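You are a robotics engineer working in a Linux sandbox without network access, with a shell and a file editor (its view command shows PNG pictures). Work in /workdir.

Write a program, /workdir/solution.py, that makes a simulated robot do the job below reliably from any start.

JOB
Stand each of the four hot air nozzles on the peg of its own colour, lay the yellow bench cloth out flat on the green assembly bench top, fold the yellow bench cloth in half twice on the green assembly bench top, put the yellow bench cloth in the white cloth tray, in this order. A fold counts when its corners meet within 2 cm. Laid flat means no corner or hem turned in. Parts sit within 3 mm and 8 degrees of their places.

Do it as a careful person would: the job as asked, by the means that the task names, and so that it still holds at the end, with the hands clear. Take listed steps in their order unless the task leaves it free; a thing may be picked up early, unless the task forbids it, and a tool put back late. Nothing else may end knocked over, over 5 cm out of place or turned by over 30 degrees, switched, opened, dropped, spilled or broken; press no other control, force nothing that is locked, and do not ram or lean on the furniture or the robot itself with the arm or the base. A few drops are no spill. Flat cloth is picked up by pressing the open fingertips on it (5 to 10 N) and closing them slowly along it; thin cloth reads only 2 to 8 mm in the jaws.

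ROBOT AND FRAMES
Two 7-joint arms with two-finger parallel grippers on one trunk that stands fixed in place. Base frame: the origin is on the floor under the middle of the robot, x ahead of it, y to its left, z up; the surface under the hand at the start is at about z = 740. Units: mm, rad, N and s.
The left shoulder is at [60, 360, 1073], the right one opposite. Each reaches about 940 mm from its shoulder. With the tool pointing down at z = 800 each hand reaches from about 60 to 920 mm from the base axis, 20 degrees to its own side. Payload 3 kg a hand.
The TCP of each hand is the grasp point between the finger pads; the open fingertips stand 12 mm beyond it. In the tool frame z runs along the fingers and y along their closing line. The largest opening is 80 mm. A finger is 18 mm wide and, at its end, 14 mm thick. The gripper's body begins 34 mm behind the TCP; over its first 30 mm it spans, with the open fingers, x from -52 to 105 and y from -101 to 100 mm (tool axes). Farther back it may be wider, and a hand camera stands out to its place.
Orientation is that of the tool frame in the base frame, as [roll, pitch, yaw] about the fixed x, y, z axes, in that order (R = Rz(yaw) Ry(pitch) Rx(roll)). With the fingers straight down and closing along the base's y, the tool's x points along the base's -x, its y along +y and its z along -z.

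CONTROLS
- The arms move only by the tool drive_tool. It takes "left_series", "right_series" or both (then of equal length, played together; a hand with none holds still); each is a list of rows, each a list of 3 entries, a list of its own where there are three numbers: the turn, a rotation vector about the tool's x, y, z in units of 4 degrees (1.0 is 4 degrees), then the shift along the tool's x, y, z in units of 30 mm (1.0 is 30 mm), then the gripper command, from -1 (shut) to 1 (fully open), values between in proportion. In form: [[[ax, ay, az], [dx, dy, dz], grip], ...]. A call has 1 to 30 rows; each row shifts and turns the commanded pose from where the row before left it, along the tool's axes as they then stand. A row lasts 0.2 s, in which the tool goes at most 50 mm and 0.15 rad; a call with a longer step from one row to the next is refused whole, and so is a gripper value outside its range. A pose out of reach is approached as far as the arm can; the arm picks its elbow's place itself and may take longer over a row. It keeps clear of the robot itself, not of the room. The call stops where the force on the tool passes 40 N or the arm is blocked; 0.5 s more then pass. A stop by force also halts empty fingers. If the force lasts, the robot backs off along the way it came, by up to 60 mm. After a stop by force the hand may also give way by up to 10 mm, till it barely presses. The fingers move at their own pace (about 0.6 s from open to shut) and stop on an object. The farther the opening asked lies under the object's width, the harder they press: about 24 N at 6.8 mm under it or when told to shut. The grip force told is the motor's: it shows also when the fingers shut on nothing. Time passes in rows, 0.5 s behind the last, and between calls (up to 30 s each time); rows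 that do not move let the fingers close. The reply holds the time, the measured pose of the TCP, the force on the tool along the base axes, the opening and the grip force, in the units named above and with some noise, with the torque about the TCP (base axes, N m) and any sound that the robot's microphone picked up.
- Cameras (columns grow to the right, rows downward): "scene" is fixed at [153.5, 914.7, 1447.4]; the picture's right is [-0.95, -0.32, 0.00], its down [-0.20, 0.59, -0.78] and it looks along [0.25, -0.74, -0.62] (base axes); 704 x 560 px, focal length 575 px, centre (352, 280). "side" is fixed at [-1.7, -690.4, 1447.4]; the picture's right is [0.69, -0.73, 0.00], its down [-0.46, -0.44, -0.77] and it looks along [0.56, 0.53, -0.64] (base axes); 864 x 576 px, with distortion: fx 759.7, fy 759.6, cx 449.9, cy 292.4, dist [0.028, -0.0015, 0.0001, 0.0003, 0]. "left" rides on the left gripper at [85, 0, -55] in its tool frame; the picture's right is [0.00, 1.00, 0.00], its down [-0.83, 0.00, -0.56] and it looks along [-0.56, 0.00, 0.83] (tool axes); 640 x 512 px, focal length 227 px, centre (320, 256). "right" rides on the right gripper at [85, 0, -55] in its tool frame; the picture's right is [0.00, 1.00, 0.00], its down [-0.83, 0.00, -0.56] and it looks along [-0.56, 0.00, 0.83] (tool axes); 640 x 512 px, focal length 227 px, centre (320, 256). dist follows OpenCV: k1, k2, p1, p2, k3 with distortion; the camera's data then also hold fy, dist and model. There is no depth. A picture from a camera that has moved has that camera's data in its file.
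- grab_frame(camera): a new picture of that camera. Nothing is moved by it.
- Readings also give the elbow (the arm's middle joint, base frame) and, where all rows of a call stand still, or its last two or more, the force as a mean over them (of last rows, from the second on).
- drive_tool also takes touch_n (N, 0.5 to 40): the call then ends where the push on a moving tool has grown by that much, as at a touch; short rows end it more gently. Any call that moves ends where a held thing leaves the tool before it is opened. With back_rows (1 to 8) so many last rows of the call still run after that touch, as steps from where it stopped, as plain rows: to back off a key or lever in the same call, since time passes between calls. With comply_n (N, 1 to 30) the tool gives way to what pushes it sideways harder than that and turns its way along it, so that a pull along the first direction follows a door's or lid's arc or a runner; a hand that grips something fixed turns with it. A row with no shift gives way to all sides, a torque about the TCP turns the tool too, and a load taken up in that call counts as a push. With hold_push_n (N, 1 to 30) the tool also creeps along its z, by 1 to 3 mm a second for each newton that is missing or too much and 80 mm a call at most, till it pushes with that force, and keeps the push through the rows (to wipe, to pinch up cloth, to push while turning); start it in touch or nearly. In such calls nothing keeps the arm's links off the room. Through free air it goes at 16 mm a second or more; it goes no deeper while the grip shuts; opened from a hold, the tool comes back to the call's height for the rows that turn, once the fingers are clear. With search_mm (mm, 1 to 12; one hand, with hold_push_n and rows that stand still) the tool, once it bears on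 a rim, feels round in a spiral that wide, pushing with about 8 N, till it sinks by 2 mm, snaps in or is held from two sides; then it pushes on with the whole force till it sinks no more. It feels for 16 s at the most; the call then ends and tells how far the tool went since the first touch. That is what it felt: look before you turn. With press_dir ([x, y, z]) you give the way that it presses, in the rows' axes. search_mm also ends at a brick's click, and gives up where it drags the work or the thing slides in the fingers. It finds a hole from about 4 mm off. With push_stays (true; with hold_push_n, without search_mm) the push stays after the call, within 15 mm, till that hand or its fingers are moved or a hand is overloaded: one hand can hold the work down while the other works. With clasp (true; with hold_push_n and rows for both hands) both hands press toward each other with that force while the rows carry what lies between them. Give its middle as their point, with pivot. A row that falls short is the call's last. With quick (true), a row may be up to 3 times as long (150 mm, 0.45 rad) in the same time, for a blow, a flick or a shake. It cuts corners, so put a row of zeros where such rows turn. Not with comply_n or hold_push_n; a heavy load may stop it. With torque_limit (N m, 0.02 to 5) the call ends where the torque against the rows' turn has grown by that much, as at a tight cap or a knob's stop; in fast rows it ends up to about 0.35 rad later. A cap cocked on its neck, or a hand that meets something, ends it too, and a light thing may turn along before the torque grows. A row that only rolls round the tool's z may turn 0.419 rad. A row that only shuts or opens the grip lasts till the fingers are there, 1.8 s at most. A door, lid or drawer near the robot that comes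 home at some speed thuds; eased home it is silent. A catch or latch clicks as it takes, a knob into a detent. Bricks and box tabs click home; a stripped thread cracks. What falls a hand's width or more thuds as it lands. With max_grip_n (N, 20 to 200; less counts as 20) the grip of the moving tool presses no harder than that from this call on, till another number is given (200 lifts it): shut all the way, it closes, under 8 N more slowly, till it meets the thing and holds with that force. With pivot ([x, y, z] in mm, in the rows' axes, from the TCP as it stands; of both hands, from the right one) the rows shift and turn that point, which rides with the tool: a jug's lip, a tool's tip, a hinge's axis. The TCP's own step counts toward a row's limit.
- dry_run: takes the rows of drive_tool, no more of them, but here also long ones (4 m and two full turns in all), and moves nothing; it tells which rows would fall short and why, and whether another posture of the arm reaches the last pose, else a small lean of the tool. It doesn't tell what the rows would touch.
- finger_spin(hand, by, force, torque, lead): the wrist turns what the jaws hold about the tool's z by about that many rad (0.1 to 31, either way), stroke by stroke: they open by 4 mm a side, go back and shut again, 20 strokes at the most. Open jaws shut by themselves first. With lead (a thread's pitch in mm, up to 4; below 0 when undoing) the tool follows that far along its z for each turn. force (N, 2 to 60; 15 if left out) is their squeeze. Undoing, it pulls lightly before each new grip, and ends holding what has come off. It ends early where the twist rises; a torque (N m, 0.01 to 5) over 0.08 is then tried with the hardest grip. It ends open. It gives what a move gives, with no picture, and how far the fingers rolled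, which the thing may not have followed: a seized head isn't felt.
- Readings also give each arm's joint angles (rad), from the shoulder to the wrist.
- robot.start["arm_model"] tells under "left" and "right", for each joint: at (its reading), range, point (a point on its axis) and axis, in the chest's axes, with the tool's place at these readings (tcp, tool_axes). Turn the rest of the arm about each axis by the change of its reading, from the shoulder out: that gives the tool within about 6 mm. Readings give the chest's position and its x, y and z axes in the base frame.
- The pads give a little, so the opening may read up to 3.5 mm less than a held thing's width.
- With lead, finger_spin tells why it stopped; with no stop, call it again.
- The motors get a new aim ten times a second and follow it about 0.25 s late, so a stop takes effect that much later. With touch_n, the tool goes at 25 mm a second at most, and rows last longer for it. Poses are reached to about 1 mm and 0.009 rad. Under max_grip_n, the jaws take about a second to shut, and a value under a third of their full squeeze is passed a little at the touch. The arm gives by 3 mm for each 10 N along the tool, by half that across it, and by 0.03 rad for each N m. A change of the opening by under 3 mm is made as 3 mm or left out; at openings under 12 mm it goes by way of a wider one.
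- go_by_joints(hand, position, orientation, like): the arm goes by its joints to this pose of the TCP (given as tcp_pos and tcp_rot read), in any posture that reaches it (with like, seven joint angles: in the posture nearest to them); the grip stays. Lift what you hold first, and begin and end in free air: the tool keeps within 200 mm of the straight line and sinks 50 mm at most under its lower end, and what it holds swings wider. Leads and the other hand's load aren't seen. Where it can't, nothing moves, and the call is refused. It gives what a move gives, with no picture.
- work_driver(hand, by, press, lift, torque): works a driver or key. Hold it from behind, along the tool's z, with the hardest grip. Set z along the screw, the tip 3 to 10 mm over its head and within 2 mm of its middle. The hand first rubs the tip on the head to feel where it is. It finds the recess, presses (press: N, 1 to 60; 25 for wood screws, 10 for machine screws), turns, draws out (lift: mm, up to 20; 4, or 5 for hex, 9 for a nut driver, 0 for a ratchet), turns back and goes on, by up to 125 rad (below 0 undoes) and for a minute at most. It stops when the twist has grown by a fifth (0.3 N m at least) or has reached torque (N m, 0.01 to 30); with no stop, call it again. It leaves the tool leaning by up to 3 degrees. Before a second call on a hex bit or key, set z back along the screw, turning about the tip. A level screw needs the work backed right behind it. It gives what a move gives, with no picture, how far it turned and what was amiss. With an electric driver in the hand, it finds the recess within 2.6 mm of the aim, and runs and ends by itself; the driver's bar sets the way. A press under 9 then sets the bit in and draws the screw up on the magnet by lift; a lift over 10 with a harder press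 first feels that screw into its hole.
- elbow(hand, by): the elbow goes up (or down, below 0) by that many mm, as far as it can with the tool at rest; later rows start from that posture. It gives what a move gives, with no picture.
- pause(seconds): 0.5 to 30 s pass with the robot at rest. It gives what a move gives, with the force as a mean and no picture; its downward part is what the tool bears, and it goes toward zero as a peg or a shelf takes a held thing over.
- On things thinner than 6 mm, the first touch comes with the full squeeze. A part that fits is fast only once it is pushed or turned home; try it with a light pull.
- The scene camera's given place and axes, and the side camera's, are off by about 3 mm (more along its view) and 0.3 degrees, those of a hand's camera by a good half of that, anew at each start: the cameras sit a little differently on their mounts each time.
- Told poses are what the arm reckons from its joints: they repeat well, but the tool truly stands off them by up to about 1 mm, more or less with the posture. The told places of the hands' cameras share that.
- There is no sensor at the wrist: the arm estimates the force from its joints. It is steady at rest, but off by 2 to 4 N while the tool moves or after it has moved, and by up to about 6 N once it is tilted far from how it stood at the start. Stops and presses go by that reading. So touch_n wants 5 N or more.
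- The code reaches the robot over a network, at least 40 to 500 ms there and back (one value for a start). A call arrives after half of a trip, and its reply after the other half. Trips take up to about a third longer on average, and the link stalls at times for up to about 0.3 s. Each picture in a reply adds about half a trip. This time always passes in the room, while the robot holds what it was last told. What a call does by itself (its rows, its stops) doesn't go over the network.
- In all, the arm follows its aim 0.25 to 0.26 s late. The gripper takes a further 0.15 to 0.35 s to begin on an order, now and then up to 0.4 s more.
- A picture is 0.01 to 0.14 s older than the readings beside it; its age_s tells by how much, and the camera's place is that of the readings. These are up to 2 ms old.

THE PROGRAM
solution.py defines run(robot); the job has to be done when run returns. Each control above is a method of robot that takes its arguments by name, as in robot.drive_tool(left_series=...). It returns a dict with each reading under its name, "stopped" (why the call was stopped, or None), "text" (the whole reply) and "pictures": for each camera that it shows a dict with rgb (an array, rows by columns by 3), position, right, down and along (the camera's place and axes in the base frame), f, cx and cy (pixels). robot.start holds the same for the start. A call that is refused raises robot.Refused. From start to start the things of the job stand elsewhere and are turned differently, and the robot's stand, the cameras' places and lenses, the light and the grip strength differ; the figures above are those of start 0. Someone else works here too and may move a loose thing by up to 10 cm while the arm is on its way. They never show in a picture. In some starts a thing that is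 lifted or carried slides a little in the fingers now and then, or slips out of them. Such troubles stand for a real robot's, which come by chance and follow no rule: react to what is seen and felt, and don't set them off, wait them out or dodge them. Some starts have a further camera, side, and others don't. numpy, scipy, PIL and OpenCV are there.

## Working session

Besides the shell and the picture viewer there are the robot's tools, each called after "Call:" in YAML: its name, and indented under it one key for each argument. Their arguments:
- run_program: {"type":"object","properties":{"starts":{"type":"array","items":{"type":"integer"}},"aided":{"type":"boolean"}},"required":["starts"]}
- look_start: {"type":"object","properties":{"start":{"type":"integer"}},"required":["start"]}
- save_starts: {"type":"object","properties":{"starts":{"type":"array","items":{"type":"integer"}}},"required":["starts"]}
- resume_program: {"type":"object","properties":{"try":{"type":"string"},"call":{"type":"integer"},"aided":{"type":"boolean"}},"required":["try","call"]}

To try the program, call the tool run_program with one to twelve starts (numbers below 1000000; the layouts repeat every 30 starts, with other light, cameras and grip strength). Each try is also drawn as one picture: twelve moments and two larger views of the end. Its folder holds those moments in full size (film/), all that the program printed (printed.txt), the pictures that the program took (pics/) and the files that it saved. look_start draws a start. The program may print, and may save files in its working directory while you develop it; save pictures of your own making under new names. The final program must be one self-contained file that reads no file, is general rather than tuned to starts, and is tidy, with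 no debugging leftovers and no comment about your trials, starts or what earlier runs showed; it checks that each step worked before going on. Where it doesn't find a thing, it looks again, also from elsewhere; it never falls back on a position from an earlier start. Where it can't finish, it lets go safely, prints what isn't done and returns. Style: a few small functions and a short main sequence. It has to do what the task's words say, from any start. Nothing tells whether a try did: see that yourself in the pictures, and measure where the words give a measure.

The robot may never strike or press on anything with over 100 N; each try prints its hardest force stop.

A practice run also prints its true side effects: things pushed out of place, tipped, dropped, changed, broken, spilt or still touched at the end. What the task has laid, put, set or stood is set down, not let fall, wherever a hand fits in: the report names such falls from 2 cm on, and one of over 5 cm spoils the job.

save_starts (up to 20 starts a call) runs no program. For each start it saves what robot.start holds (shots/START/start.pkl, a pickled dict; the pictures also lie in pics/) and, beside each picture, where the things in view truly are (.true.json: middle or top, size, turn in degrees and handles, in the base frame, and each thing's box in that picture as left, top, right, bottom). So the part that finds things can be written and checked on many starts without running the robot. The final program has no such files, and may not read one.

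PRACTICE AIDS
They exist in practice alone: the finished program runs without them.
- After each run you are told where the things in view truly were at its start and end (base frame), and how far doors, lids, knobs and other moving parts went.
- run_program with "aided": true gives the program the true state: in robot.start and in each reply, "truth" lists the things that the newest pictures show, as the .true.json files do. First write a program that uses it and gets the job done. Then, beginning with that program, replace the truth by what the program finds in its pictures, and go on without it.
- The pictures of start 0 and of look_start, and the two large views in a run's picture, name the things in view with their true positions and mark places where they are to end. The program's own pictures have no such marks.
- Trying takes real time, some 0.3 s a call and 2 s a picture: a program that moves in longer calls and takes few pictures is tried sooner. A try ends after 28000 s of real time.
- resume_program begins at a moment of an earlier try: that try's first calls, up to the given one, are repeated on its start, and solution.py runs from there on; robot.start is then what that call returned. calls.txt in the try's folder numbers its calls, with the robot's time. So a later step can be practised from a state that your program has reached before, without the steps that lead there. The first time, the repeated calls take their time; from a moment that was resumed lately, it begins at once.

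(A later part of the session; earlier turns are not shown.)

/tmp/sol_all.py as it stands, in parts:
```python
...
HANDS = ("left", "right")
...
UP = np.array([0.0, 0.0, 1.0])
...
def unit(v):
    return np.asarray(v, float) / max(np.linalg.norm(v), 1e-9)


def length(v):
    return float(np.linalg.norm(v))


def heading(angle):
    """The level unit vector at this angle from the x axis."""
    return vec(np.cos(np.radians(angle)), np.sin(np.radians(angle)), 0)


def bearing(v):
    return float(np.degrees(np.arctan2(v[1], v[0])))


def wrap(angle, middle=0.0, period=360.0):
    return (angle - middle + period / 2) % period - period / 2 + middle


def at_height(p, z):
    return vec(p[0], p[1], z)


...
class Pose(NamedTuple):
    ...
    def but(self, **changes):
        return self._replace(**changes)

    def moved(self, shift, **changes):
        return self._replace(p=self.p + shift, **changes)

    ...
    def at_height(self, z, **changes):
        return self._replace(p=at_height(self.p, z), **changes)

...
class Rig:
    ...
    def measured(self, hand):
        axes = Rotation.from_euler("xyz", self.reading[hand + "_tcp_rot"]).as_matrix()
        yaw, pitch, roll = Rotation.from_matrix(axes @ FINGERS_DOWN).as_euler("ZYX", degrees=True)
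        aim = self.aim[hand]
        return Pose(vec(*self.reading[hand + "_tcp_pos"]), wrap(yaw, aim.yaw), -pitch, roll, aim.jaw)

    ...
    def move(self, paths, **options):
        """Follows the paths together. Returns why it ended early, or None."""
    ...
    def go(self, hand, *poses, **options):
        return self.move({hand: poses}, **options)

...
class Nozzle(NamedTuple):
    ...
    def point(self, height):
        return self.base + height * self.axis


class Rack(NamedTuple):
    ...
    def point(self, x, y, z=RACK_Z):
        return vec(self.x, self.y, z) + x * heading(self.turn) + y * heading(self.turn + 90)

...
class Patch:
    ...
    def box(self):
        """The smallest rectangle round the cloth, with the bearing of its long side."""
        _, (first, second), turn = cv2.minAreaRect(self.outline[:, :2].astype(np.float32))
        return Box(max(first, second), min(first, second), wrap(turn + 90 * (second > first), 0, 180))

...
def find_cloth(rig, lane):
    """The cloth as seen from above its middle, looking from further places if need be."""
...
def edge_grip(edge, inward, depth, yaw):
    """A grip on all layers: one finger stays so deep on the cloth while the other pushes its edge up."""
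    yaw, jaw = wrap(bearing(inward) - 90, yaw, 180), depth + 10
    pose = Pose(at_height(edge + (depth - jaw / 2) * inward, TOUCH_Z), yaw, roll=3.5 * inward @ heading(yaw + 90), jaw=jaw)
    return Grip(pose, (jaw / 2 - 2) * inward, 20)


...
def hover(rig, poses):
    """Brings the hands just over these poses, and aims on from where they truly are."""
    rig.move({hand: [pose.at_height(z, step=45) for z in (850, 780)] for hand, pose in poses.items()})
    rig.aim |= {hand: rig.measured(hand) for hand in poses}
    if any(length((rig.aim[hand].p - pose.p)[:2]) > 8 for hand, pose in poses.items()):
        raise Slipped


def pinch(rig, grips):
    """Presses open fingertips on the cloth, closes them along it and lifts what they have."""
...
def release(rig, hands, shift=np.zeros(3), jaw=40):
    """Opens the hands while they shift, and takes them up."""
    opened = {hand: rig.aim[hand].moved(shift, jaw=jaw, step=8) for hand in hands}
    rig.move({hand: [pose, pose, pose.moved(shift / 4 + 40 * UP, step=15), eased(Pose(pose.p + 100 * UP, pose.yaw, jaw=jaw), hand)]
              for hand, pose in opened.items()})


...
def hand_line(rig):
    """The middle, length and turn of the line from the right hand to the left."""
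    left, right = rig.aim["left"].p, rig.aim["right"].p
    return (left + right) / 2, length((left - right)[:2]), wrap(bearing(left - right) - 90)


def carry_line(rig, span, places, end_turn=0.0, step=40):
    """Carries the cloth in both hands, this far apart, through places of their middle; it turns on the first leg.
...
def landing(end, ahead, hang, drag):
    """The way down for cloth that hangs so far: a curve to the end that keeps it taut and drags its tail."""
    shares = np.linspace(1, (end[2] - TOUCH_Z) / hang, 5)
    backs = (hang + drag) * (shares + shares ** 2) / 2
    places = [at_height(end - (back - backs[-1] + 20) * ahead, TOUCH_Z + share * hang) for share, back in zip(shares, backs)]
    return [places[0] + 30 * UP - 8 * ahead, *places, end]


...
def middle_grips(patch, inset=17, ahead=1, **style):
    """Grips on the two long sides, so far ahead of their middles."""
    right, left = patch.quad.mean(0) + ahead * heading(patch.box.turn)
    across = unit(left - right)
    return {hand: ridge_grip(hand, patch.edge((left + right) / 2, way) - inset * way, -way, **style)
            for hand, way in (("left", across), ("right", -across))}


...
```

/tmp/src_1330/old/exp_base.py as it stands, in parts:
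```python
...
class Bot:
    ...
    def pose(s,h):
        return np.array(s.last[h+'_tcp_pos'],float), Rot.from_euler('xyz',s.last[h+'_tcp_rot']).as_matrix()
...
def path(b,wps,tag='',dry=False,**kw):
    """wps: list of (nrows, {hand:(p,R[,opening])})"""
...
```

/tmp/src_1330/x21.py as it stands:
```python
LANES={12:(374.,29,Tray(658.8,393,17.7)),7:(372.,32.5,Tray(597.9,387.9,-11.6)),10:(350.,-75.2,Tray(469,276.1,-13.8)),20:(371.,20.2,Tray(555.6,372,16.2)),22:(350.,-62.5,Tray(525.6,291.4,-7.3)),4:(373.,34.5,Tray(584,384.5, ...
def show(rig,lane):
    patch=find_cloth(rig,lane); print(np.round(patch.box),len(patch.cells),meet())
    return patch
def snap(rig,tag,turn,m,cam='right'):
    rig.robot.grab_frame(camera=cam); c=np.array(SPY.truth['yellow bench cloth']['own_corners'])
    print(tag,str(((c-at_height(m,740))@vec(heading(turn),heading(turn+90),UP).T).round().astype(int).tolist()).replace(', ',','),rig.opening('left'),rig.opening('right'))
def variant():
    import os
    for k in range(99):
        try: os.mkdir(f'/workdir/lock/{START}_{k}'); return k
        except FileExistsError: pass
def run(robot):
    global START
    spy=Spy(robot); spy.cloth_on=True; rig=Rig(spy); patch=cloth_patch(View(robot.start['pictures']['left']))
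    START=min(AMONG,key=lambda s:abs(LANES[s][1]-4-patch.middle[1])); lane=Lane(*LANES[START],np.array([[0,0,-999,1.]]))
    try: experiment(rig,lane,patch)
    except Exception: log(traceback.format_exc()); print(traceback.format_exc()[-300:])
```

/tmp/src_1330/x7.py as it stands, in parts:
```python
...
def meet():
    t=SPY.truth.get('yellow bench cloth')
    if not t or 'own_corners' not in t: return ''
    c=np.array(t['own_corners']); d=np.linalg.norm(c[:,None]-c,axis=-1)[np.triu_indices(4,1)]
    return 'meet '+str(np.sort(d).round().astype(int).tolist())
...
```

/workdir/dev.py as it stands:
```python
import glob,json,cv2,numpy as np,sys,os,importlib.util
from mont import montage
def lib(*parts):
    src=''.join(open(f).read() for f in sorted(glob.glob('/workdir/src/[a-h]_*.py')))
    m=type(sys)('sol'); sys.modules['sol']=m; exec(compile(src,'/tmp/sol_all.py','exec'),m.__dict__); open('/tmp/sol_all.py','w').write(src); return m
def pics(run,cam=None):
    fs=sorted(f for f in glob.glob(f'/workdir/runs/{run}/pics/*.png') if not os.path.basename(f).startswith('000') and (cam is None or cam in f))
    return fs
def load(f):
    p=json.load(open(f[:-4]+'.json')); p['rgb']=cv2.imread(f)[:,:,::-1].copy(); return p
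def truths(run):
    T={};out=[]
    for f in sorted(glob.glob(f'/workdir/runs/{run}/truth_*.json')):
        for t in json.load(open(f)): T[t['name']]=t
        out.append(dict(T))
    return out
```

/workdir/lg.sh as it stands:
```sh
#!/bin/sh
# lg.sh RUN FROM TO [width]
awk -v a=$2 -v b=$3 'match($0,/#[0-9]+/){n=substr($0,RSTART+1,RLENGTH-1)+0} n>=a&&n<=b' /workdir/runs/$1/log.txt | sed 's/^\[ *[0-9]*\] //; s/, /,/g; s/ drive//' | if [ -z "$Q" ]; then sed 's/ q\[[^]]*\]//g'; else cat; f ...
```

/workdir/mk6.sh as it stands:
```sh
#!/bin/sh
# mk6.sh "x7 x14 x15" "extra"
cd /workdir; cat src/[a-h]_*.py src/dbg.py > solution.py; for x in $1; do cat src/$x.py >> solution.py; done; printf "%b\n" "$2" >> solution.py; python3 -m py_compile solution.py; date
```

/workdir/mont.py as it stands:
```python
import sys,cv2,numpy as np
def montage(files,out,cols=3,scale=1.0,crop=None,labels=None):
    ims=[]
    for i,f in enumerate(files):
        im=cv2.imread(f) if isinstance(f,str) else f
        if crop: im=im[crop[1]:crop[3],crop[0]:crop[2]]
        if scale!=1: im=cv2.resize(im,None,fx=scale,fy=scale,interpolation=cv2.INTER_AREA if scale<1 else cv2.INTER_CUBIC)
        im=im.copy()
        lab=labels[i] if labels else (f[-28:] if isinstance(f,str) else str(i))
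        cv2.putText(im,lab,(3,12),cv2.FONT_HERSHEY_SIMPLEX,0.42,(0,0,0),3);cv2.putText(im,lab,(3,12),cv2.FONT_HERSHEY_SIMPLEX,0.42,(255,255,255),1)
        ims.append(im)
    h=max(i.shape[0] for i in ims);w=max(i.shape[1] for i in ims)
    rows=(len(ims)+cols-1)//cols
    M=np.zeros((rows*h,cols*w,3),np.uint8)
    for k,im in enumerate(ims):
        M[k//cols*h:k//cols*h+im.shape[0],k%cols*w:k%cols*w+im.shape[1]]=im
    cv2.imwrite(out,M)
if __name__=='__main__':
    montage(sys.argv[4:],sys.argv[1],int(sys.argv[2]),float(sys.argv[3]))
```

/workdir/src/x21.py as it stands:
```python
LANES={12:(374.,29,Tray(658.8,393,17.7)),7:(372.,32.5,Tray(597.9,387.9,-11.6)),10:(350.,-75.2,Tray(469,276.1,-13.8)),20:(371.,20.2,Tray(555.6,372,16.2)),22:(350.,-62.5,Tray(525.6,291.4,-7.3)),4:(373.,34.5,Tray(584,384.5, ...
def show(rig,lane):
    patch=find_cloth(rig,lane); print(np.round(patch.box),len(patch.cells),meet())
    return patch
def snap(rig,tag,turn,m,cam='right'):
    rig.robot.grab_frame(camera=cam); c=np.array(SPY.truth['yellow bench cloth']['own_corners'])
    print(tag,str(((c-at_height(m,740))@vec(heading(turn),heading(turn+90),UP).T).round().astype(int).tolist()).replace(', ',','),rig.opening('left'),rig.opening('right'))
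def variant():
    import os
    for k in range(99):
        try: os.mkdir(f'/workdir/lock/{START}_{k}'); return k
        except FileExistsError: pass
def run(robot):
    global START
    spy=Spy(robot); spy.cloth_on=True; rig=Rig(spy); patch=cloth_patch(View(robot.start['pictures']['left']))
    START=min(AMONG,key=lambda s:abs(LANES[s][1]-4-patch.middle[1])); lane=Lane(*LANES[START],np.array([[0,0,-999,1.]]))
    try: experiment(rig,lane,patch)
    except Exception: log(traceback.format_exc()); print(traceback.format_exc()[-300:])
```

View /workdir/view/a.png

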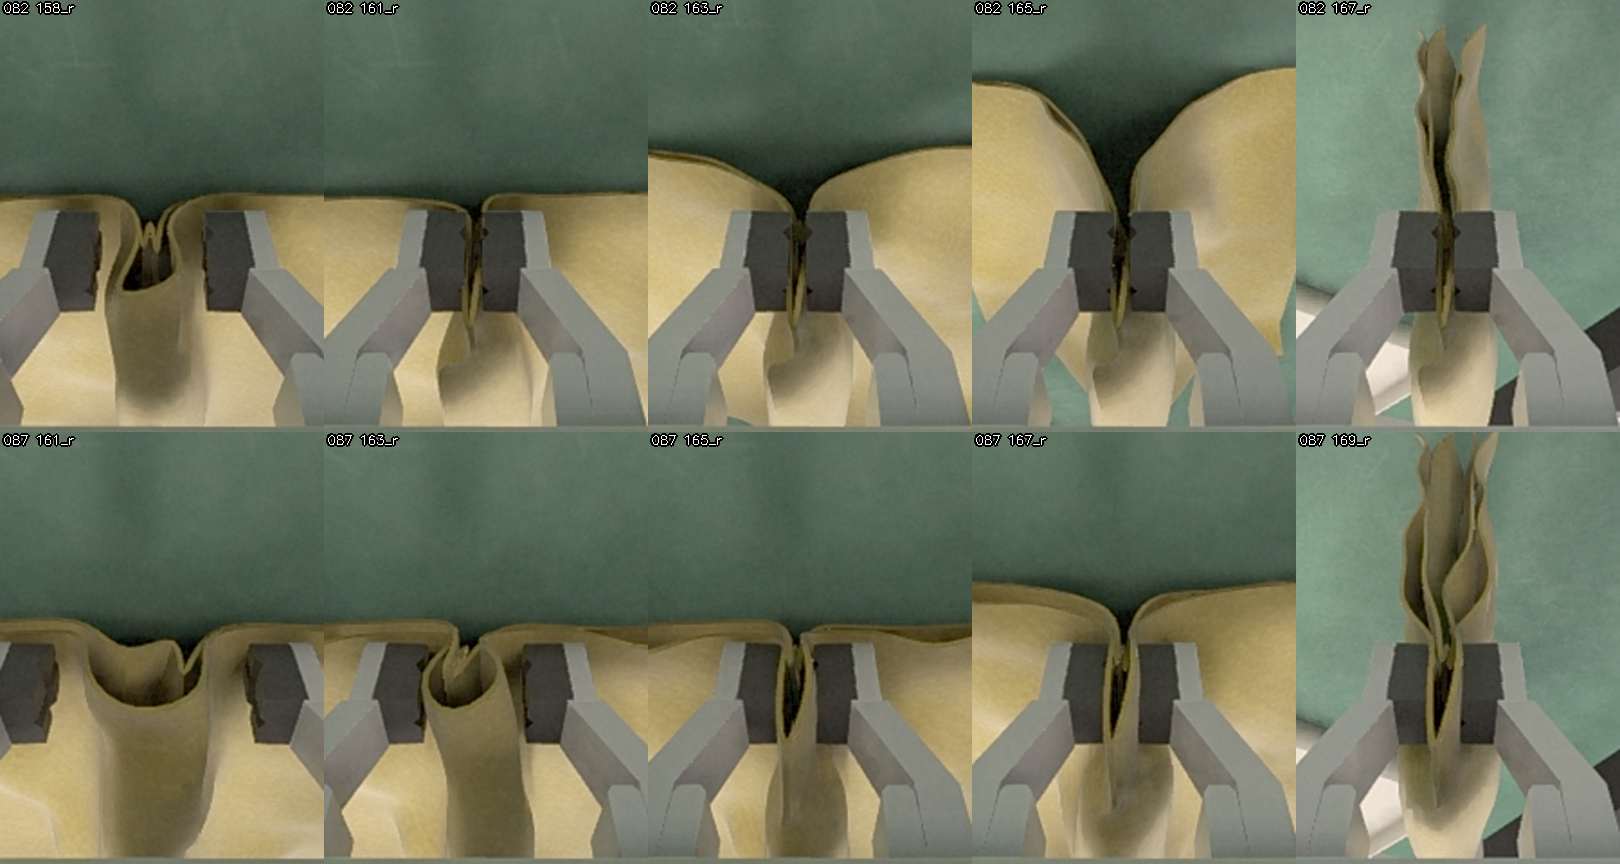

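```bash
cd /workdir && python3 - <<'E'
from dev import *
I=[];L=[]
for run,n in (('083_start22',6),('086_start22',6)):
    for f in pics(run)[-n:][:5]:
        im=cv2.imread(f)[270:400,255:385].astype(np.float32); im=(255*(im/255)**0.55).astype(np.uint8)
        I.append(cv2.resize(im,None,fx=2.4,fy=2.4,interpolation=cv2.INTER_CUBIC)); L.append(run[:3]+' '+os.path.basename(f)[:5])
montage(I,'view/a.png',5,labels=L)
E
./lg.sh 083_start22 1 30 200 | grep -v pic | head -12
```

```text
#1 t=325.6  |l [477.6,21.8,779.4] F[0.8,-0.7,0.1] o41.9 |r [577.0,-154.7,780.3] F[0.1,0.4,0.6] o41.9 
#2 t=327.2  |l [476.4,20.1,759.8] F[0.0,-0.3,0.7] o41.9 |r [576.3,-154.9,759.7] F[0.8,0.9,1.3] o41.9 
#3 t=329.8 LEFT-TOOL row 6 ( |l [477.8,19.4,754.3] F[0.1,-0.5,0.8] o28.6 |r [577.5,-154.2,755.3] F[1.1,-0.1,2.1] o29.0 
#5 t=333.4  |l [479.3,18.5,753.7] F[-1.5,3.8,20.0] o18.1 |r [579.1,-153.4,754.6] F[-3.6,-1.5,20.6] o18.2 
#7 t=336.4 LEFT-TOOL row 7 ( |l [479.3,18.1,754.1] F[0.3,-0.9,1.0] o8.2 |r [580.0,-152.9,755.2] F[-0.7,0.3,2.3] o8.6 
#9 t=339.9  |l [480.2,17.6,753.7] F[-2.3,3.8,18.9] o2.9 |r [580.9,-152.6,754.5] F[-4.6,-1.1,18.8] o2.2 
#11 t=341.7  |l [479.8,18.0,765.2] F[0.2,-1.3,-0.8] o2.9 |r [580.0,-152.7,765.9] F[-0.2,1.1,-1.4] o2.2 
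#13 t=344.7  |l [481.2,17.2,905.2] F[0.5,-0.3,-0.6] o2.9 |r [580.8,-152.9,906.8] F[0.9,1.0,0.2] o2.2 
```

View /workdir/view/a.png

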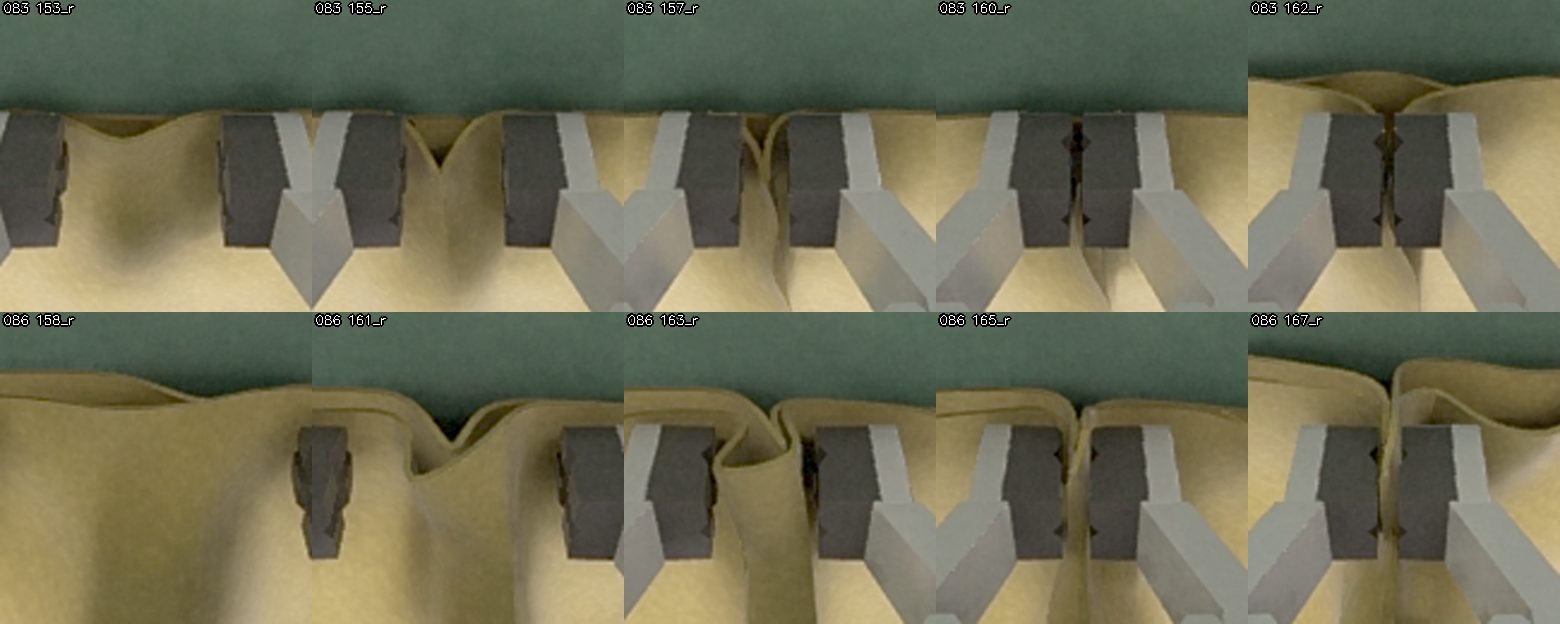

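```bash
cd /workdir && sed -i 's/^LANES={/LANES={16:(374.,19.4,Tray(593.1,367.8,-14.1)),19:(372.,51.3,Tray(647.5,414.6,6.4)),3:(371.,48.3,Tray(594.5,396.4,-1.7)),/' src/x21.py && cat > src/x29.py <<'E'
AMONG=(16,)
def rel(tag,patch):
    c=np.array(SPY.truth['yellow bench cloth']['own_corners']); a=heading(wrap(patch.box.turn+90,45,180)); b=np.cross(UP,a)
    print(tag,np.round(patch.box),str(((c-at_height(c.mean(0),740))@np.array([a,b,UP]).T).round().astype(int).tolist()).replace(', ',','),meet())
def finish(rig,lane,t,span=None):
    s=lambda tag:snap(rig,tag,t,hand_line(rig)[0])
    middle, span0, turn = hand_line(rig); span=span or span0+3
    places = landing(lane.point(280, 15, 765), heading(30), 150, 50)
    carry_line(rig, span, [at_height(middle, places[0][2])], turn, 30); s('hung')
    carry_line(rig, span, places, 30, 30)
    release(rig, HANDS, 8 * heading(30)); patch=find_cloth(rig,lane); rel('fold2',patch); return patch
def ridge(rig,lane,patch,first=815,jaw=38,inset=30,push=12,lin=10,fwd=14):
    l=middle_grips(patch,lin,0,jaw=38,push=12)['left']; r=middle_grips(patch,inset,0,jaw=jaw,push=push)['right']
    t=bearing(l.pose.p-r.pose.p)-90; m=(l.pose.p+r.pose.p)/2; span=length(l.pose.p-r.pose.p)
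    s=lambda tag:snap(rig,tag,t,m)
    rig.move({'left':[l.pose.at_height(850)],'right':[r.pose.at_height(850).moved(-30*heading(t+90))]})
    pinch(rig,{'left':l}); rig.go('left',rig.aim['left'].at_height(first,step=12,tilt=12).moved(-fwd*heading(t+90)))
    rig.go('right',r.pose.at_height(770)); s('open')
    pinch(rig,{'right':r}); s('got')
    rig.go('right',rig.aim['right'].at_height(first,step=15))
    return finish(rig,lane,t,span-2)
def side(rig,lane,patch,depth=34,roll=1.5,push=14):
    l=middle_grips(patch,10,0,jaw=38,push=12)['left']; e=middle_grips(patch,0,0)['right'].pose.p; way=unit(l.pose.p-e)
    t=bearing(way)-90; r=edge_grip(e,way,depth,t); r=r._replace(pose=r.pose.but(roll=np.sign(r.pose.roll)*roll),push=push); l=l._replace(pose=l.pose.but(tilt=12))
    s=lambda tag:snap(rig,tag,t,hand_line(rig)[0])
    rig.move({'right':[r.pose.at_height(850)]}); hover(rig,{'right':r.pose}); rig.go('right',r.pose.at_height(760,step=8)); s('open')
    pinch(rig,{'right':r}); s('got')
    rig.go('right',rig.aim['right'].at_height(810,step=12)); s('up')
def experiment(rig,lane,patch):
    f,v=V[variant()]; print(f.__name__,v); f(rig,lane,patch,**v)
E
rm -rf lock/*; ./mk6.sh "x7 x21 x29" "V=[(ridge,{}),(ridge,dict(first=835,fwd=22,inset=22)),(side,{})]"
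```

```text
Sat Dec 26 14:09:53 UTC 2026
```

Call:
resume_program:
  try: "088_start16"
  call: 61
  aided: true

```text
start 16: the program ran to its end; ended at 185 s after 22 calls; force stops 0; side effects: none; picture: runs/089_start16/film.png
truly, at the start (base frame, mm): fine nozzle middle [527.0, -242.0, 769.0], turned 98.0 degrees; small nozzle middle [530.0, -377.0, 769.0], turned 6.0 degrees; medium nozzle middle [456.0, -273.0, 769.0], turned -49.0 degrees; wide nozzle middle [398.0, -364.0, 752.0], turned 36.0 degrees; yellow bench cloth middle [544.0, 4.0, 762.0], its own corners [[601.0, 38.0, 741.0], [632.0, -42.0, 755.0], [493.0, -63.0, 741.0], [553.0, 114.0, 741.0]], 17% lying open; green assembly bench top top [700.0, 60.0, 740.0], turned -90.0 degrees; white cloth tray top [592.0, 370.0, 744.0], turned 76.0 degrees; nozzle panel middle [535.0, -300.0, 744.0], turned -90.0 degrees; nozzle rack middle [585.0, -300.0, 760.0], turned -90.0 degrees; cloth tray middle [592.0, 370.0, 755.0], turned -104.0 degrees
truly, at the end (base frame, mm): fine nozzle middle [527.0, -242.0, 769.0], turned 98.0 degrees; small nozzle middle [530.0, -377.0, 769.0], turned 6.0 degrees; medium nozzle middle [456.0, -273.0, 769.0], turned -49.0 degrees; wide nozzle middle [398.0, -364.0, 752.0], turned 36.0 degrees; yellow bench cloth middle [612.0, 1.0, 745.0], its own corners [[607.0, -119.0, 743.0], [593.0, -117.0, 741.0], [594.0, -121.0, 742.0], [619.0, -97.0, 741.0]], 26% lying open; green assembly bench top top [700.0, 60.0, 740.0], turned -90.0 degrees; white cloth tray top [592.0, 370.0, 744.0], turned 76.0 degrees; nozzle panel middle [535.0, -300.0, 744.0], turned -90.0 degrees; nozzle rack middle [585.0, -300.0, 760.0], turned -90.0 degrees
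ridge {}
open [[147,-90,1],[-146,-86,1],[-145,-90,2],[148,-91,3]] 4.0 37.6
got [[133,-93,1],[-134,-87,1],[-122,-96,2],[129,-95,2]] 4.0 3.0
hung [[7,-102,47],[-11,-91,39],[-13,-111,54],[35,-109,57]] 4.0 3.0
fold2 [217. 156. -62.] [[1,-7,3],[-11,2,1],[-12,-2,2],[22,7,1]] meet [4, 13, 14, 25, 33, 35]
```

```bash
cd /workdir && cat > pf.py <<'E'
# python3 pf.py RUNS n [y0,y1,x0,x1] scale : last n right-camera pictures of each run, cropped
from dev import *
I=[];L=[];n=int(sys.argv[2]); y0,y1,x0,x1=eval(sys.argv[3]) if len(sys.argv)>3 else (200,440,230,410); sc=float(sys.argv[4]) if len(sys.argv)>4 else 1.6
cam=os.environ.get('CAM','right')
for run in sys.argv[1].split(','):
    run=os.path.basename(glob.glob(f'runs/{run}*')[0])
    for f in [f for f in pics(run) if cam in os.path.basename(f)][-n:]:
        im=cv2.imread(f)[y0:y1,x0:x1].astype(np.float32); im=(255*(im/255)**0.6).astype(np.uint8)
        I.append(cv2.resize(im,None,fx=sc,fy=sc,interpolation=cv2.INTER_CUBIC)); L.append(run[:3]+' '+os.path.basename(f)[:5])
montage(I,'view/a.png',int(os.environ.get('COLS',n)),labels=L)
E
grep -n "^import\|^from" dev.py; python3 pf.py 089 3 180,440,200,440 1.7; ./lg.sh 089_start16 1 14 200 | grep -v pic
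```

```text
1:import glob,json,cv2,numpy as np,sys,os,importlib.util
2:from mont import montage
#1 t=150.7  |l [508.4,98.6,849.9] F[1.0,-0.2,-1.1] o37.6 |r [606.7,-72.7,848.6] F[-1.5,-1.2,-0.4] o37.6 
#2 t=151.9  |l [509.1,98.4,779.8] F[-0.7,-1.0,0.1] o37.6 
#3 t=153.4  |l [508.6,100.5,759.4] F[-0.1,-1.9,1.1] o37.6 
#4 t=156.3  |l [511.1,98.0,754.6] F[1.3,1.7,9.0] o4.0 
#5 t=157.4  |l [509.7,98.9,773.7] F[-0.5,-0.8,-0.9] o4.0 
   NOTE p38:4
#6 t=158.8  |l [517.0,86.1,814.8] F[1.1,0.1,-0.7] o4.0 
#7 t=160.1  |r [592.2,-48.6,769.1] F[-1.5,0.1,-1.1] o37.6 
#9 t=161.7  |r [592.0,-48.0,780.1] F[-0.4,1.2,0.5] o37.6 
#10 t=163.2  |r [593.7,-48.8,758.9] F[-1.8,1.0,-0.1] o37.6 
#11 t=166.8  |r [595.6,-46.3,755.7] F[0.9,-0.2,11.3] o9.6 
#12 t=168.6  |r [594.9,-45.9,755.9] F[0.5,1.4,5.4] o3.0 
#13 t=169.6  |r [593.0,-46.4,777.3] F[-1.0,-0.8,-1.2] o3.0 
   NOTE p38:3
```

View /workdir/view/a.png

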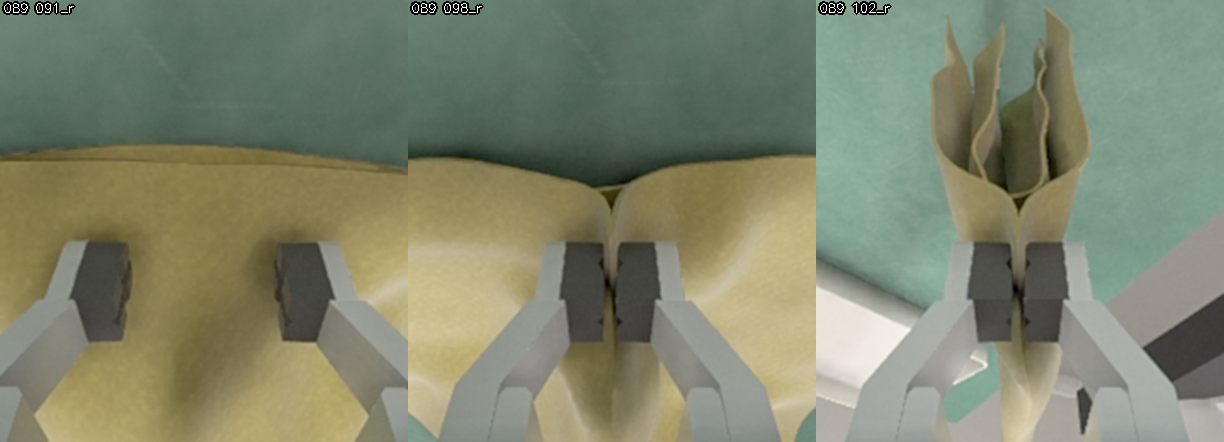

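Call:
resume_program:
  try: "088_start16"
  call: 61
  aided: true

```text
start 16: the program ran to its end; ended at 184 s after 22 calls; force stops 0; side effects: none; picture: runs/090_start16/film.png
truly, at the start (base frame, mm): fine nozzle middle [527.0, -242.0, 769.0], turned 98.0 degrees; small nozzle middle [530.0, -377.0, 769.0], turned 6.0 degrees; medium nozzle middle [456.0, -273.0, 769.0], turned -49.0 degrees; wide nozzle middle [398.0, -364.0, 752.0], turned 36.0 degrees; yellow bench cloth middle [544.0, 4.0, 762.0], its own corners [[601.0, 38.0, 741.0], [632.0, -42.0, 755.0], [493.0, -63.0, 741.0], [553.0, 114.0, 741.0]], 17% lying open; green assembly bench top top [700.0, 60.0, 740.0], turned -90.0 degrees; white cloth tray top [592.0, 370.0, 744.0], turned 76.0 degrees; nozzle panel middle [535.0, -300.0, 744.0], turned -90.0 degrees; nozzle rack middle [585.0, -300.0, 760.0], turned -90.0 degrees; cloth tray middle [592.0, 370.0, 755.0], turned -104.0 degrees
truly, at the end (base frame, mm): fine nozzle middle [527.0, -242.0, 769.0], turned 98.0 degrees; small nozzle middle [530.0, -377.0, 769.0], turned 6.0 degrees; medium nozzle middle [456.0, -273.0, 769.0], turned -49.0 degrees; wide nozzle middle [398.0, -364.0, 752.0], turned 36.0 degrees; yellow bench cloth middle [610.0, 3.0, 745.0], its own corners [[596.0, -119.0, 741.0], [592.0, -116.0, 741.0], [592.0, -117.0, 742.0], [627.0, -86.0, 741.0]], 26% lying open; green assembly bench top top [700.0, 60.0, 740.0], turned -90.0 degrees; white cloth tray top [592.0, 370.0, 744.0], turned 76.0 degrees; nozzle panel middle [535.0, -300.0, 744.0], turned -90.0 degrees; nozzle rack middle [585.0, -300.0, 760.0], turned -90.0 degrees
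ridge {'first': 835, 'fwd': 22, 'inset': 22}
open [[143,-81,1],[-145,-72,1],[-145,-74,2],[144,-82,3]] 3.6 37.6
got [[129,-84,1],[-134,-75,1],[-128,-80,2],[108,-90,2]] 3.6 4.0
hung [[15,-101,48],[-11,-82,53],[-18,-93,50],[27,-110,79]] 3.6 3.6
fold2 [212. 158. -63.] [[-9,-6,1],[-12,-1,1],[-12,-2,2],[33,9,1]] meet [1, 5, 5, 45, 46, 47]
```

Call:
resume_program:
  try: "088_start16"
  call: 61
  aided: true

```text
start 16: the program ran to its end; ended at 163 s after 11 calls; force stops 0; side effects: bench cloth is still touched; picture: runs/091_start16/film.png
truly, at the start (base frame, mm): fine nozzle middle [527.0, -242.0, 769.0], turned 98.0 degrees; small nozzle middle [530.0, -377.0, 769.0], turned 6.0 degrees; medium nozzle middle [456.0, -273.0, 769.0], turned -49.0 degrees; wide nozzle middle [398.0, -364.0, 752.0], turned 36.0 degrees; yellow bench cloth middle [544.0, 4.0, 762.0], its own corners [[601.0, 38.0, 741.0], [632.0, -42.0, 755.0], [493.0, -63.0, 741.0], [553.0, 114.0, 741.0]], 17% lying open; green assembly bench top top [700.0, 60.0, 740.0], turned -90.0 degrees; white cloth tray top [592.0, 370.0, 744.0], turned 76.0 degrees; nozzle panel middle [535.0, -300.0, 744.0], turned -90.0 degrees; nozzle rack middle [585.0, -300.0, 760.0], turned -90.0 degrees; cloth tray middle [592.0, 370.0, 755.0], turned -104.0 degrees
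truly, at the end (base frame, mm): fine nozzle middle [527.0, -242.0, 769.0], turned 98.0 degrees; small nozzle middle [530.0, -377.0, 769.0], turned 6.0 degrees; medium nozzle middle [456.0, -273.0, 769.0], turned -49.0 degrees; wide nozzle middle [398.0, -364.0, 752.0], turned 36.0 degrees; yellow bench cloth middle [559.0, 15.0, 755.0], its own corners [[711.0, -20.0, 741.0], [501.0, -133.0, 741.0], [525.0, -127.0, 741.0], [713.0, -21.0, 742.0]], 44% lying open; green assembly bench top top [700.0, 60.0, 740.0], turned -90.0 degrees; white cloth tray top [592.0, 370.0, 744.0], turned 76.0 degrees; nozzle rack middle [585.0, -300.0, 760.0], turned -90.0 degrees; nozzle panel middle [535.0, -300.0, 744.0], turned -90.0 degrees; cloth tray middle [592.0, 370.0, 755.0], turned -104.0 degrees
side {}
open [[136,-45,1],[-161,-39,1],[-161,-44,2],[136,-47,3]] 79.9 43.9
got [[121,-60,3],[-149,-55,1],[-140,-61,1],[124,-63,5]] 79.9 3.0
up [[104,-67,1],[-135,-60,1],[-111,-67,1],[105,-69,2]] 79.9 3.0
```

```bash
cd /workdir && python3 pf.py 090,091 3 180,440,200,440 1.6
```

```text
(no output)
```

View /workdir/view/a.png

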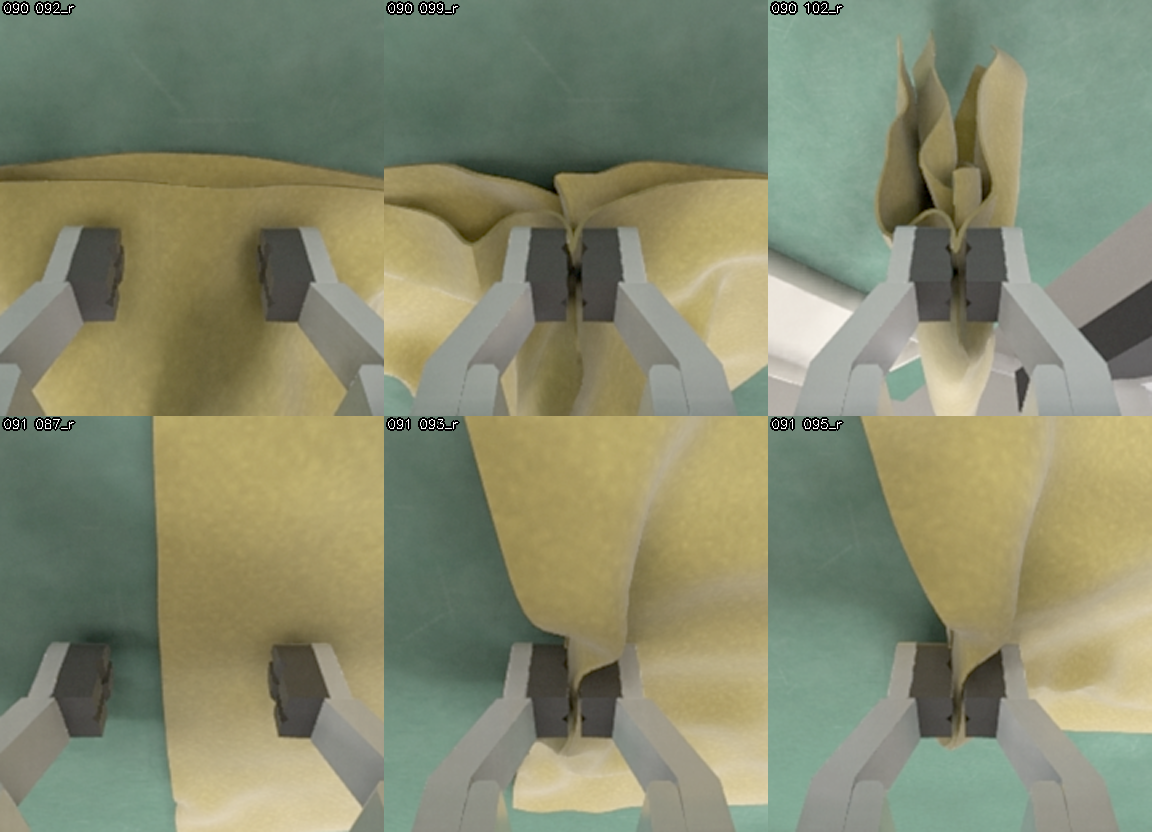

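```bash
cd /workdir && cat >> src/x29.py <<'E'
def peel(rig,lane,patch,back=15,first=12,second=0,rise=5,lin=12,push=7):
    G=middle_grips(patch,first,0); l=middle_grips(patch,lin,0,jaw=38)['left']; r=G['right']; way=unit(l.pose.p-r.pose.p); t=bearing(way)-90; m=(l.pose.p+r.pose.p)/2
    s=lambda tag:snap(rig,tag,t,m)
    hover(rig,{'left':l.pose,'right':r.pose})
    rig.go('right',r.pose.at_height(760,step=8),touch_n=12)
    rig.go('right',*[rig.aim['right']]*5,*[rig.aim['right'].but(jaw=0)]*3,hold_push_n=7)
    p=r.pose.at_height(754+rise,jaw=0,step=5)
    rig.go('right',p,p.moved(back*way),p.moved(back*way,jaw=36),p.moved(back*way,jaw=36),p.moved((second-first)*way,jaw=36),p.moved((second-first)*way,jaw=36)); s('peeled')
    grips={'left':l,'right':r._replace(pose=r.pose.moved((second-first)*way),slide=0*way)}
    rig.move({hand: [grip.pose.at_height(760, step=8)] for hand, grip in grips.items()}, touch_n=12)
    rig.move({hand: [rig.aim[hand]] * 5 + [rig.aim[hand].moved(share * grip.slide, jaw=0) for share in (0.5, 1, 1)] for hand, grip in grips.items()}, hold_push_n=push)
    rig.move({hand: [rig.aim[hand].moved(25 * UP, step=13,jaw=0)] for hand in grips}); rig.aim |= {hand: rig.measured(hand) for hand in grips}; s('got')
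    return finish(rig,lane,t)
E
rm -rf lock/*; ./mk6.sh "x7 x21 x29" "V=[(peel,{})]"
```

```text
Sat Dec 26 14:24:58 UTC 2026
```

Call:
resume_program:
  try: "088_start16"
  call: 61
  aided: true

```text
start 16: the program ran to its end; ended at 183 s after 16 calls; force stops 0; side effects: none; picture: runs/092_start16/film.png
truly, at the start (base frame, mm): fine nozzle middle [527.0, -242.0, 769.0], turned 98.0 degrees; small nozzle middle [530.0, -377.0, 769.0], turned 6.0 degrees; medium nozzle middle [456.0, -273.0, 769.0], turned -49.0 degrees; wide nozzle middle [398.0, -364.0, 752.0], turned 36.0 degrees; yellow bench cloth middle [544.0, 4.0, 762.0], its own corners [[601.0, 38.0, 741.0], [632.0, -42.0, 755.0], [493.0, -63.0, 741.0], [553.0, 114.0, 741.0]], 17% lying open; green assembly bench top top [700.0, 60.0, 740.0], turned -90.0 degrees; white cloth tray top [592.0, 370.0, 744.0], turned 76.0 degrees; nozzle panel middle [535.0, -300.0, 744.0], turned -90.0 degrees; nozzle rack middle [585.0, -300.0, 760.0], turned -90.0 degrees; cloth tray middle [592.0, 370.0, 755.0], turned -104.0 degrees
truly, at the end (base frame, mm): fine nozzle middle [527.0, -242.0, 769.0], turned 98.0 degrees; small nozzle middle [530.0, -377.0, 769.0], turned 6.0 degrees; medium nozzle middle [456.0, -273.0, 769.0], turned -49.0 degrees; wide nozzle middle [398.0, -364.0, 752.0], turned 36.0 degrees; yellow bench cloth middle [609.0, 4.0, 744.0], its own corners [[599.0, -116.0, 742.0], [595.0, -115.0, 742.0], [597.0, -120.0, 743.0], [605.0, -116.0, 741.0]], 26% lying open; green assembly bench top top [700.0, 60.0, 740.0], turned -90.0 degrees; white cloth tray top [592.0, 370.0, 744.0], turned 76.0 degrees; nozzle panel middle [535.0, -300.0, 744.0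], turned -90.0 degrees; nozzle rack middle [585.0, -300.0, 760.0], turned -90.0 degrees
peel {}
peeled [[147,-106,1],[-146,-101,1],[-145,-107,1],[148,-109,2]] 37.6 35.6
got [[127,-111,1],[-133,-105,1],[-131,-110,1],[128,-114,3]] 2.6 3.6
hung [[-2,-101,42],[-3,-97,45],[-7,-104,49],[9,-104,45]] 2.6 3.6
fold2 [219. 155. -61.] [[0,1,2],[-3,3,2],[-3,-2,3],[6,-2,1]] meet [4, 5, 5, 6, 9, 10]
```

```bash
cd /workdir && python3 pf.py 092 3 180,440,200,440 1.6
```

```text
(no output)
```

View /workdir/view/a.png

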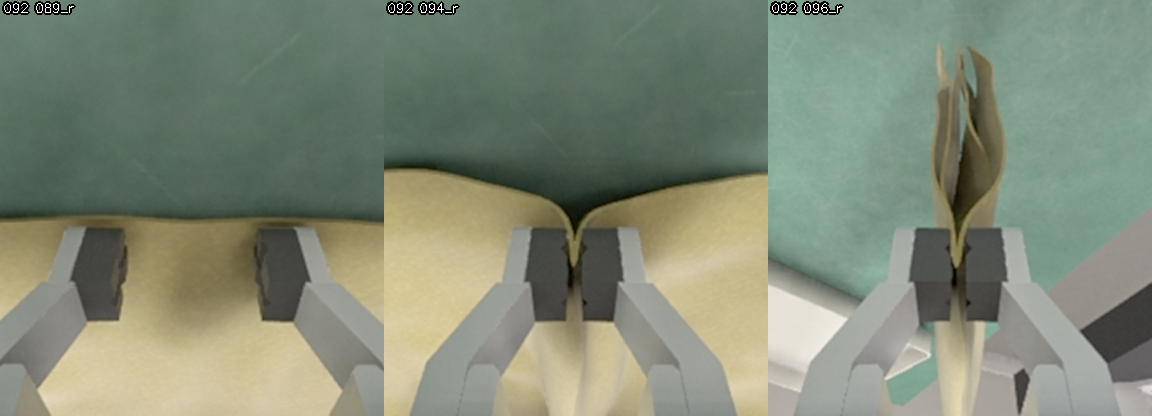

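```bash
cd /workdir && ./lg.sh 092_start16 1 12 220; cat runs/092_start16/calls.txt | sed -n 62,72p | cut -c1-200
```

```text
#1 t=151.2  |l [509.7,97.5,779.3] F[-1.1,0.0,-1.0] o37.6 |r [602.0,-63.0,780.6] F[-1.3,1.3,0.7] o35.6 
#2 t=152.6  |r [602.1,-63.9,758.5] F[-0.1,0.5,-0.3] o35.6 
#3 t=159.7  |r [603.1,-63.4,755.7] F[-1.4,0.3,6.9] o5.0 
#4 t=163.3  |r [607.3,-72.8,756.1] F[-3.0,3.4,1.5] o35.6 
#5 pic right cloth [[736,-1,741],[480,-143,741],[484,-147,741],[739,-3,742]] 0.5
#6 t=164.9  |l [509.4,98.9,759.9] F[1.6,0.0,-0.6] o37.6 |r [608.0,-73.8,756.2] F[-2.3,3.1,0.3] o35.6 
#7 t=167.7  |l [511.9,96.6,754.4] F[0.8,1.7,7.0] o3.0 |r [608.2,-73.6,755.9] F[-2.4,1.2,6.4] o4.0 
#8 t=168.9  |l [510.5,96.6,774.8] F[0.0,-1.3,-1.3] o2.6 |r [607.6,-74.1,778.6] F[-1.7,-0.9,-1.0] o3.6 
#9 pic right cloth [[722,-15,741],[493,-140,741],[497,-143,741],[724,-17,743]] 0.46
#10 t=171.0  |l [510.1,98.4,932.1] F[2.0,-1.9,-1.5] o2.6 |r [608.2,-75.3,930.9] F[0.0,1.3,-1.5] o3.6 
#11 pic right cloth [[608,-77,782],[605,-74,785],[605,-82,789],[619,-74,785]] 0.06
#12 t=175.4  |l [603.7,120.3,765.8] F[-0.2,-0.3,1.2] o2.6 |r [703.3,-52.1,765.5] F[-2.3,-0.7,0.8] o4.0 
62 151.2 s drive_tool
63 152.6 s drive_tool
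64 159.7 s drive_tool
65 163.3 s drive_tool
66 163.4 s grab_frame
67 164.9 s drive_tool
68 167.7 s drive_tool
69 168.9 s drive_tool
70 169.0 s grab_frame
71 171.0 s drive_tool
72 171.1 s grab_frame
```

```bash
cd /workdir && cat >> src/x29.py <<'E'
def knead(rig,lane,patch,inset=12,push=7,jaw=36,n=3,ahead=0):
    r=middle_grips(patch,inset,ahead,jaw=jaw)['right']; l=middle_grips(patch,12,0)['left']; way=unit(l.pose.p-r.pose.p); t=bearing(way)-90; m=(l.pose.p+r.pose.p)/2
    s=lambda tag:snap(rig,tag,t,m)
    hover(rig,{'right':r.pose}); rig.go('right',r.pose.at_height(760,step=8),touch_n=12)
    for k in range(n):
        rig.go('right',*[rig.aim['right']]*4,*[rig.aim['right'].but(jaw=0)]*2,hold_push_n=push); rig.go('right',*[rig.aim['right']]*2); s('shut')
        if k<n-1: rig.go('right',*[rig.aim['right'].but(jaw=jaw)]*3); s('open')
    rig.go('right',rig.aim['right'].moved(25*UP,step=13)); s('up')
E
rm -rf lock/*; ./mk6.sh "x7 x21 x29" "V=[(knead,{})]"
```

```text
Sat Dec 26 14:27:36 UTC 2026
```

Call:
resume_program:
  try: "088_start16"
  call: 61
  aided: true

```text
start 16: the program ran to its end; ended at 176 s after 17 calls; force stops 0; side effects: bench cloth is still touched; picture: runs/093_start16/film.png
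truly, at the start (base frame, mm): fine nozzle middle [527.0, -242.0, 769.0], turned 98.0 degrees; small nozzle middle [530.0, -377.0, 769.0], turned 6.0 degrees; medium nozzle middle [456.0, -273.0, 769.0], turned -49.0 degrees; wide nozzle middle [398.0, -364.0, 752.0], turned 36.0 degrees; yellow bench cloth middle [544.0, 4.0, 762.0], its own corners [[601.0, 38.0, 741.0], [632.0, -42.0, 755.0], [493.0, -63.0, 741.0], [553.0, 114.0, 741.0]], 17% lying open; green assembly bench top top [700.0, 60.0, 740.0], turned -90.0 degrees; white cloth tray top [592.0, 370.0, 744.0], turned 76.0 degrees; nozzle panel middle [535.0, -300.0, 744.0], turned -90.0 degrees; nozzle rack middle [585.0, -300.0, 760.0], turned -90.0 degrees; cloth tray middle [592.0, 370.0, 755.0], turned -104.0 degrees
truly, at the end (base frame, mm): fine nozzle middle [527.0, -242.0, 769.0], turned 98.0 degrees; small nozzle middle [530.0, -377.0, 769.0], turned 6.0 degrees; medium nozzle middle [456.0, -273.0, 769.0], turned -49.0 degrees; wide nozzle middle [398.0, -364.0, 752.0], turned 36.0 degrees; yellow bench cloth middle [560.0, 14.0, 746.0], its own corners [[724.0, -12.0, 741.0], [498.0, -138.0, 741.0], [502.0, -142.0, 741.0], [725.0, -14.0, 742.0]], 48% lying open; green assembly bench top top [700.0, 60.0, 740.0], turned -90.0 degrees; white cloth tray top [592.0, 370.0, 744.0], turned 76.0 degrees; nozzle rack middle [585.0, -300.0, 760.0], turned -90.0 degrees; nozzle panel middle [535.0, -300.0, 744.0], turned -90.0 degrees; cloth tray middle [592.0, 370.0, 755.0], turned -104.0 degrees
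knead {}
shut [[134,-106,1],[-133,-103,1],[-130,-108,1],[132,-110,2]] 79.9 4.0
open [[142,-101,1],[-139,-99,1],[-137,-104,1],[143,-104,2]] 79.9 35.3
shut [[133,-107,1],[-131,-104,1],[-129,-109,1],[133,-109,2]] 79.9 5.0
open [[142,-101,1],[-135,-102,1],[-133,-106,2],[144,-103,2]] 79.9 35.6
shut [[133,-107,1],[-129,-105,1],[-127,-110,1],[133,-109,2]] 79.9 4.0
up [[131,-109,1],[-128,-106,1],[-127,-111,1],[131,-112,2]] 79.9 4.0
```

```bash
cd /workdir && python3 pf.py 093 6 260,400,255,385 2;  ./lg.sh 093_start16 1 22 120 | grep -v pic
```

```text
#1 t=151.3  |r [601.4,-63.1,779.5] F[-1.7,0.8,0.4] o36.0 
#2 t=152.7  |r [603.2,-64.0,760.5] F[-0.2,0.4,-0.5] o36.0 
#3 t=156.3  |r [603.5,-63.3,755.9] F[-2.0,-0.6,7.2] o4.0 
#4 t=157.4  |r [603.5,-63.3,755.9] F[-2.2,-0.7,7.2] o4.0 
#6 t=159.8  |r [603.6,-63.1,756.2] F[-1.2,0.1,1.2] o35.3 
#8 t=166.6  |r [604.7,-62.8,755.6] F[-0.5,1.1,6.3] o5.0 
#9 t=167.9  |r [604.7,-62.8,755.6] F[-0.6,1.0,6.5] o5.0 
#11 t=170.3  |r [604.8,-62.7,756.0] F[-0.2,0.2,0.3] o35.6 
#13 t=173.7  |r [605.6,-62.3,755.6] F[-2.8,-1.3,8.4] o4.0 
#14 t=174.8  |r [605.6,-62.3,755.6] F[-2.5,-1.3,8.2] o4.0 
#16 t=176.0  |r [605.0,-62.9,776.8] F[0.4,0.6,-2.2] o4.0 
```

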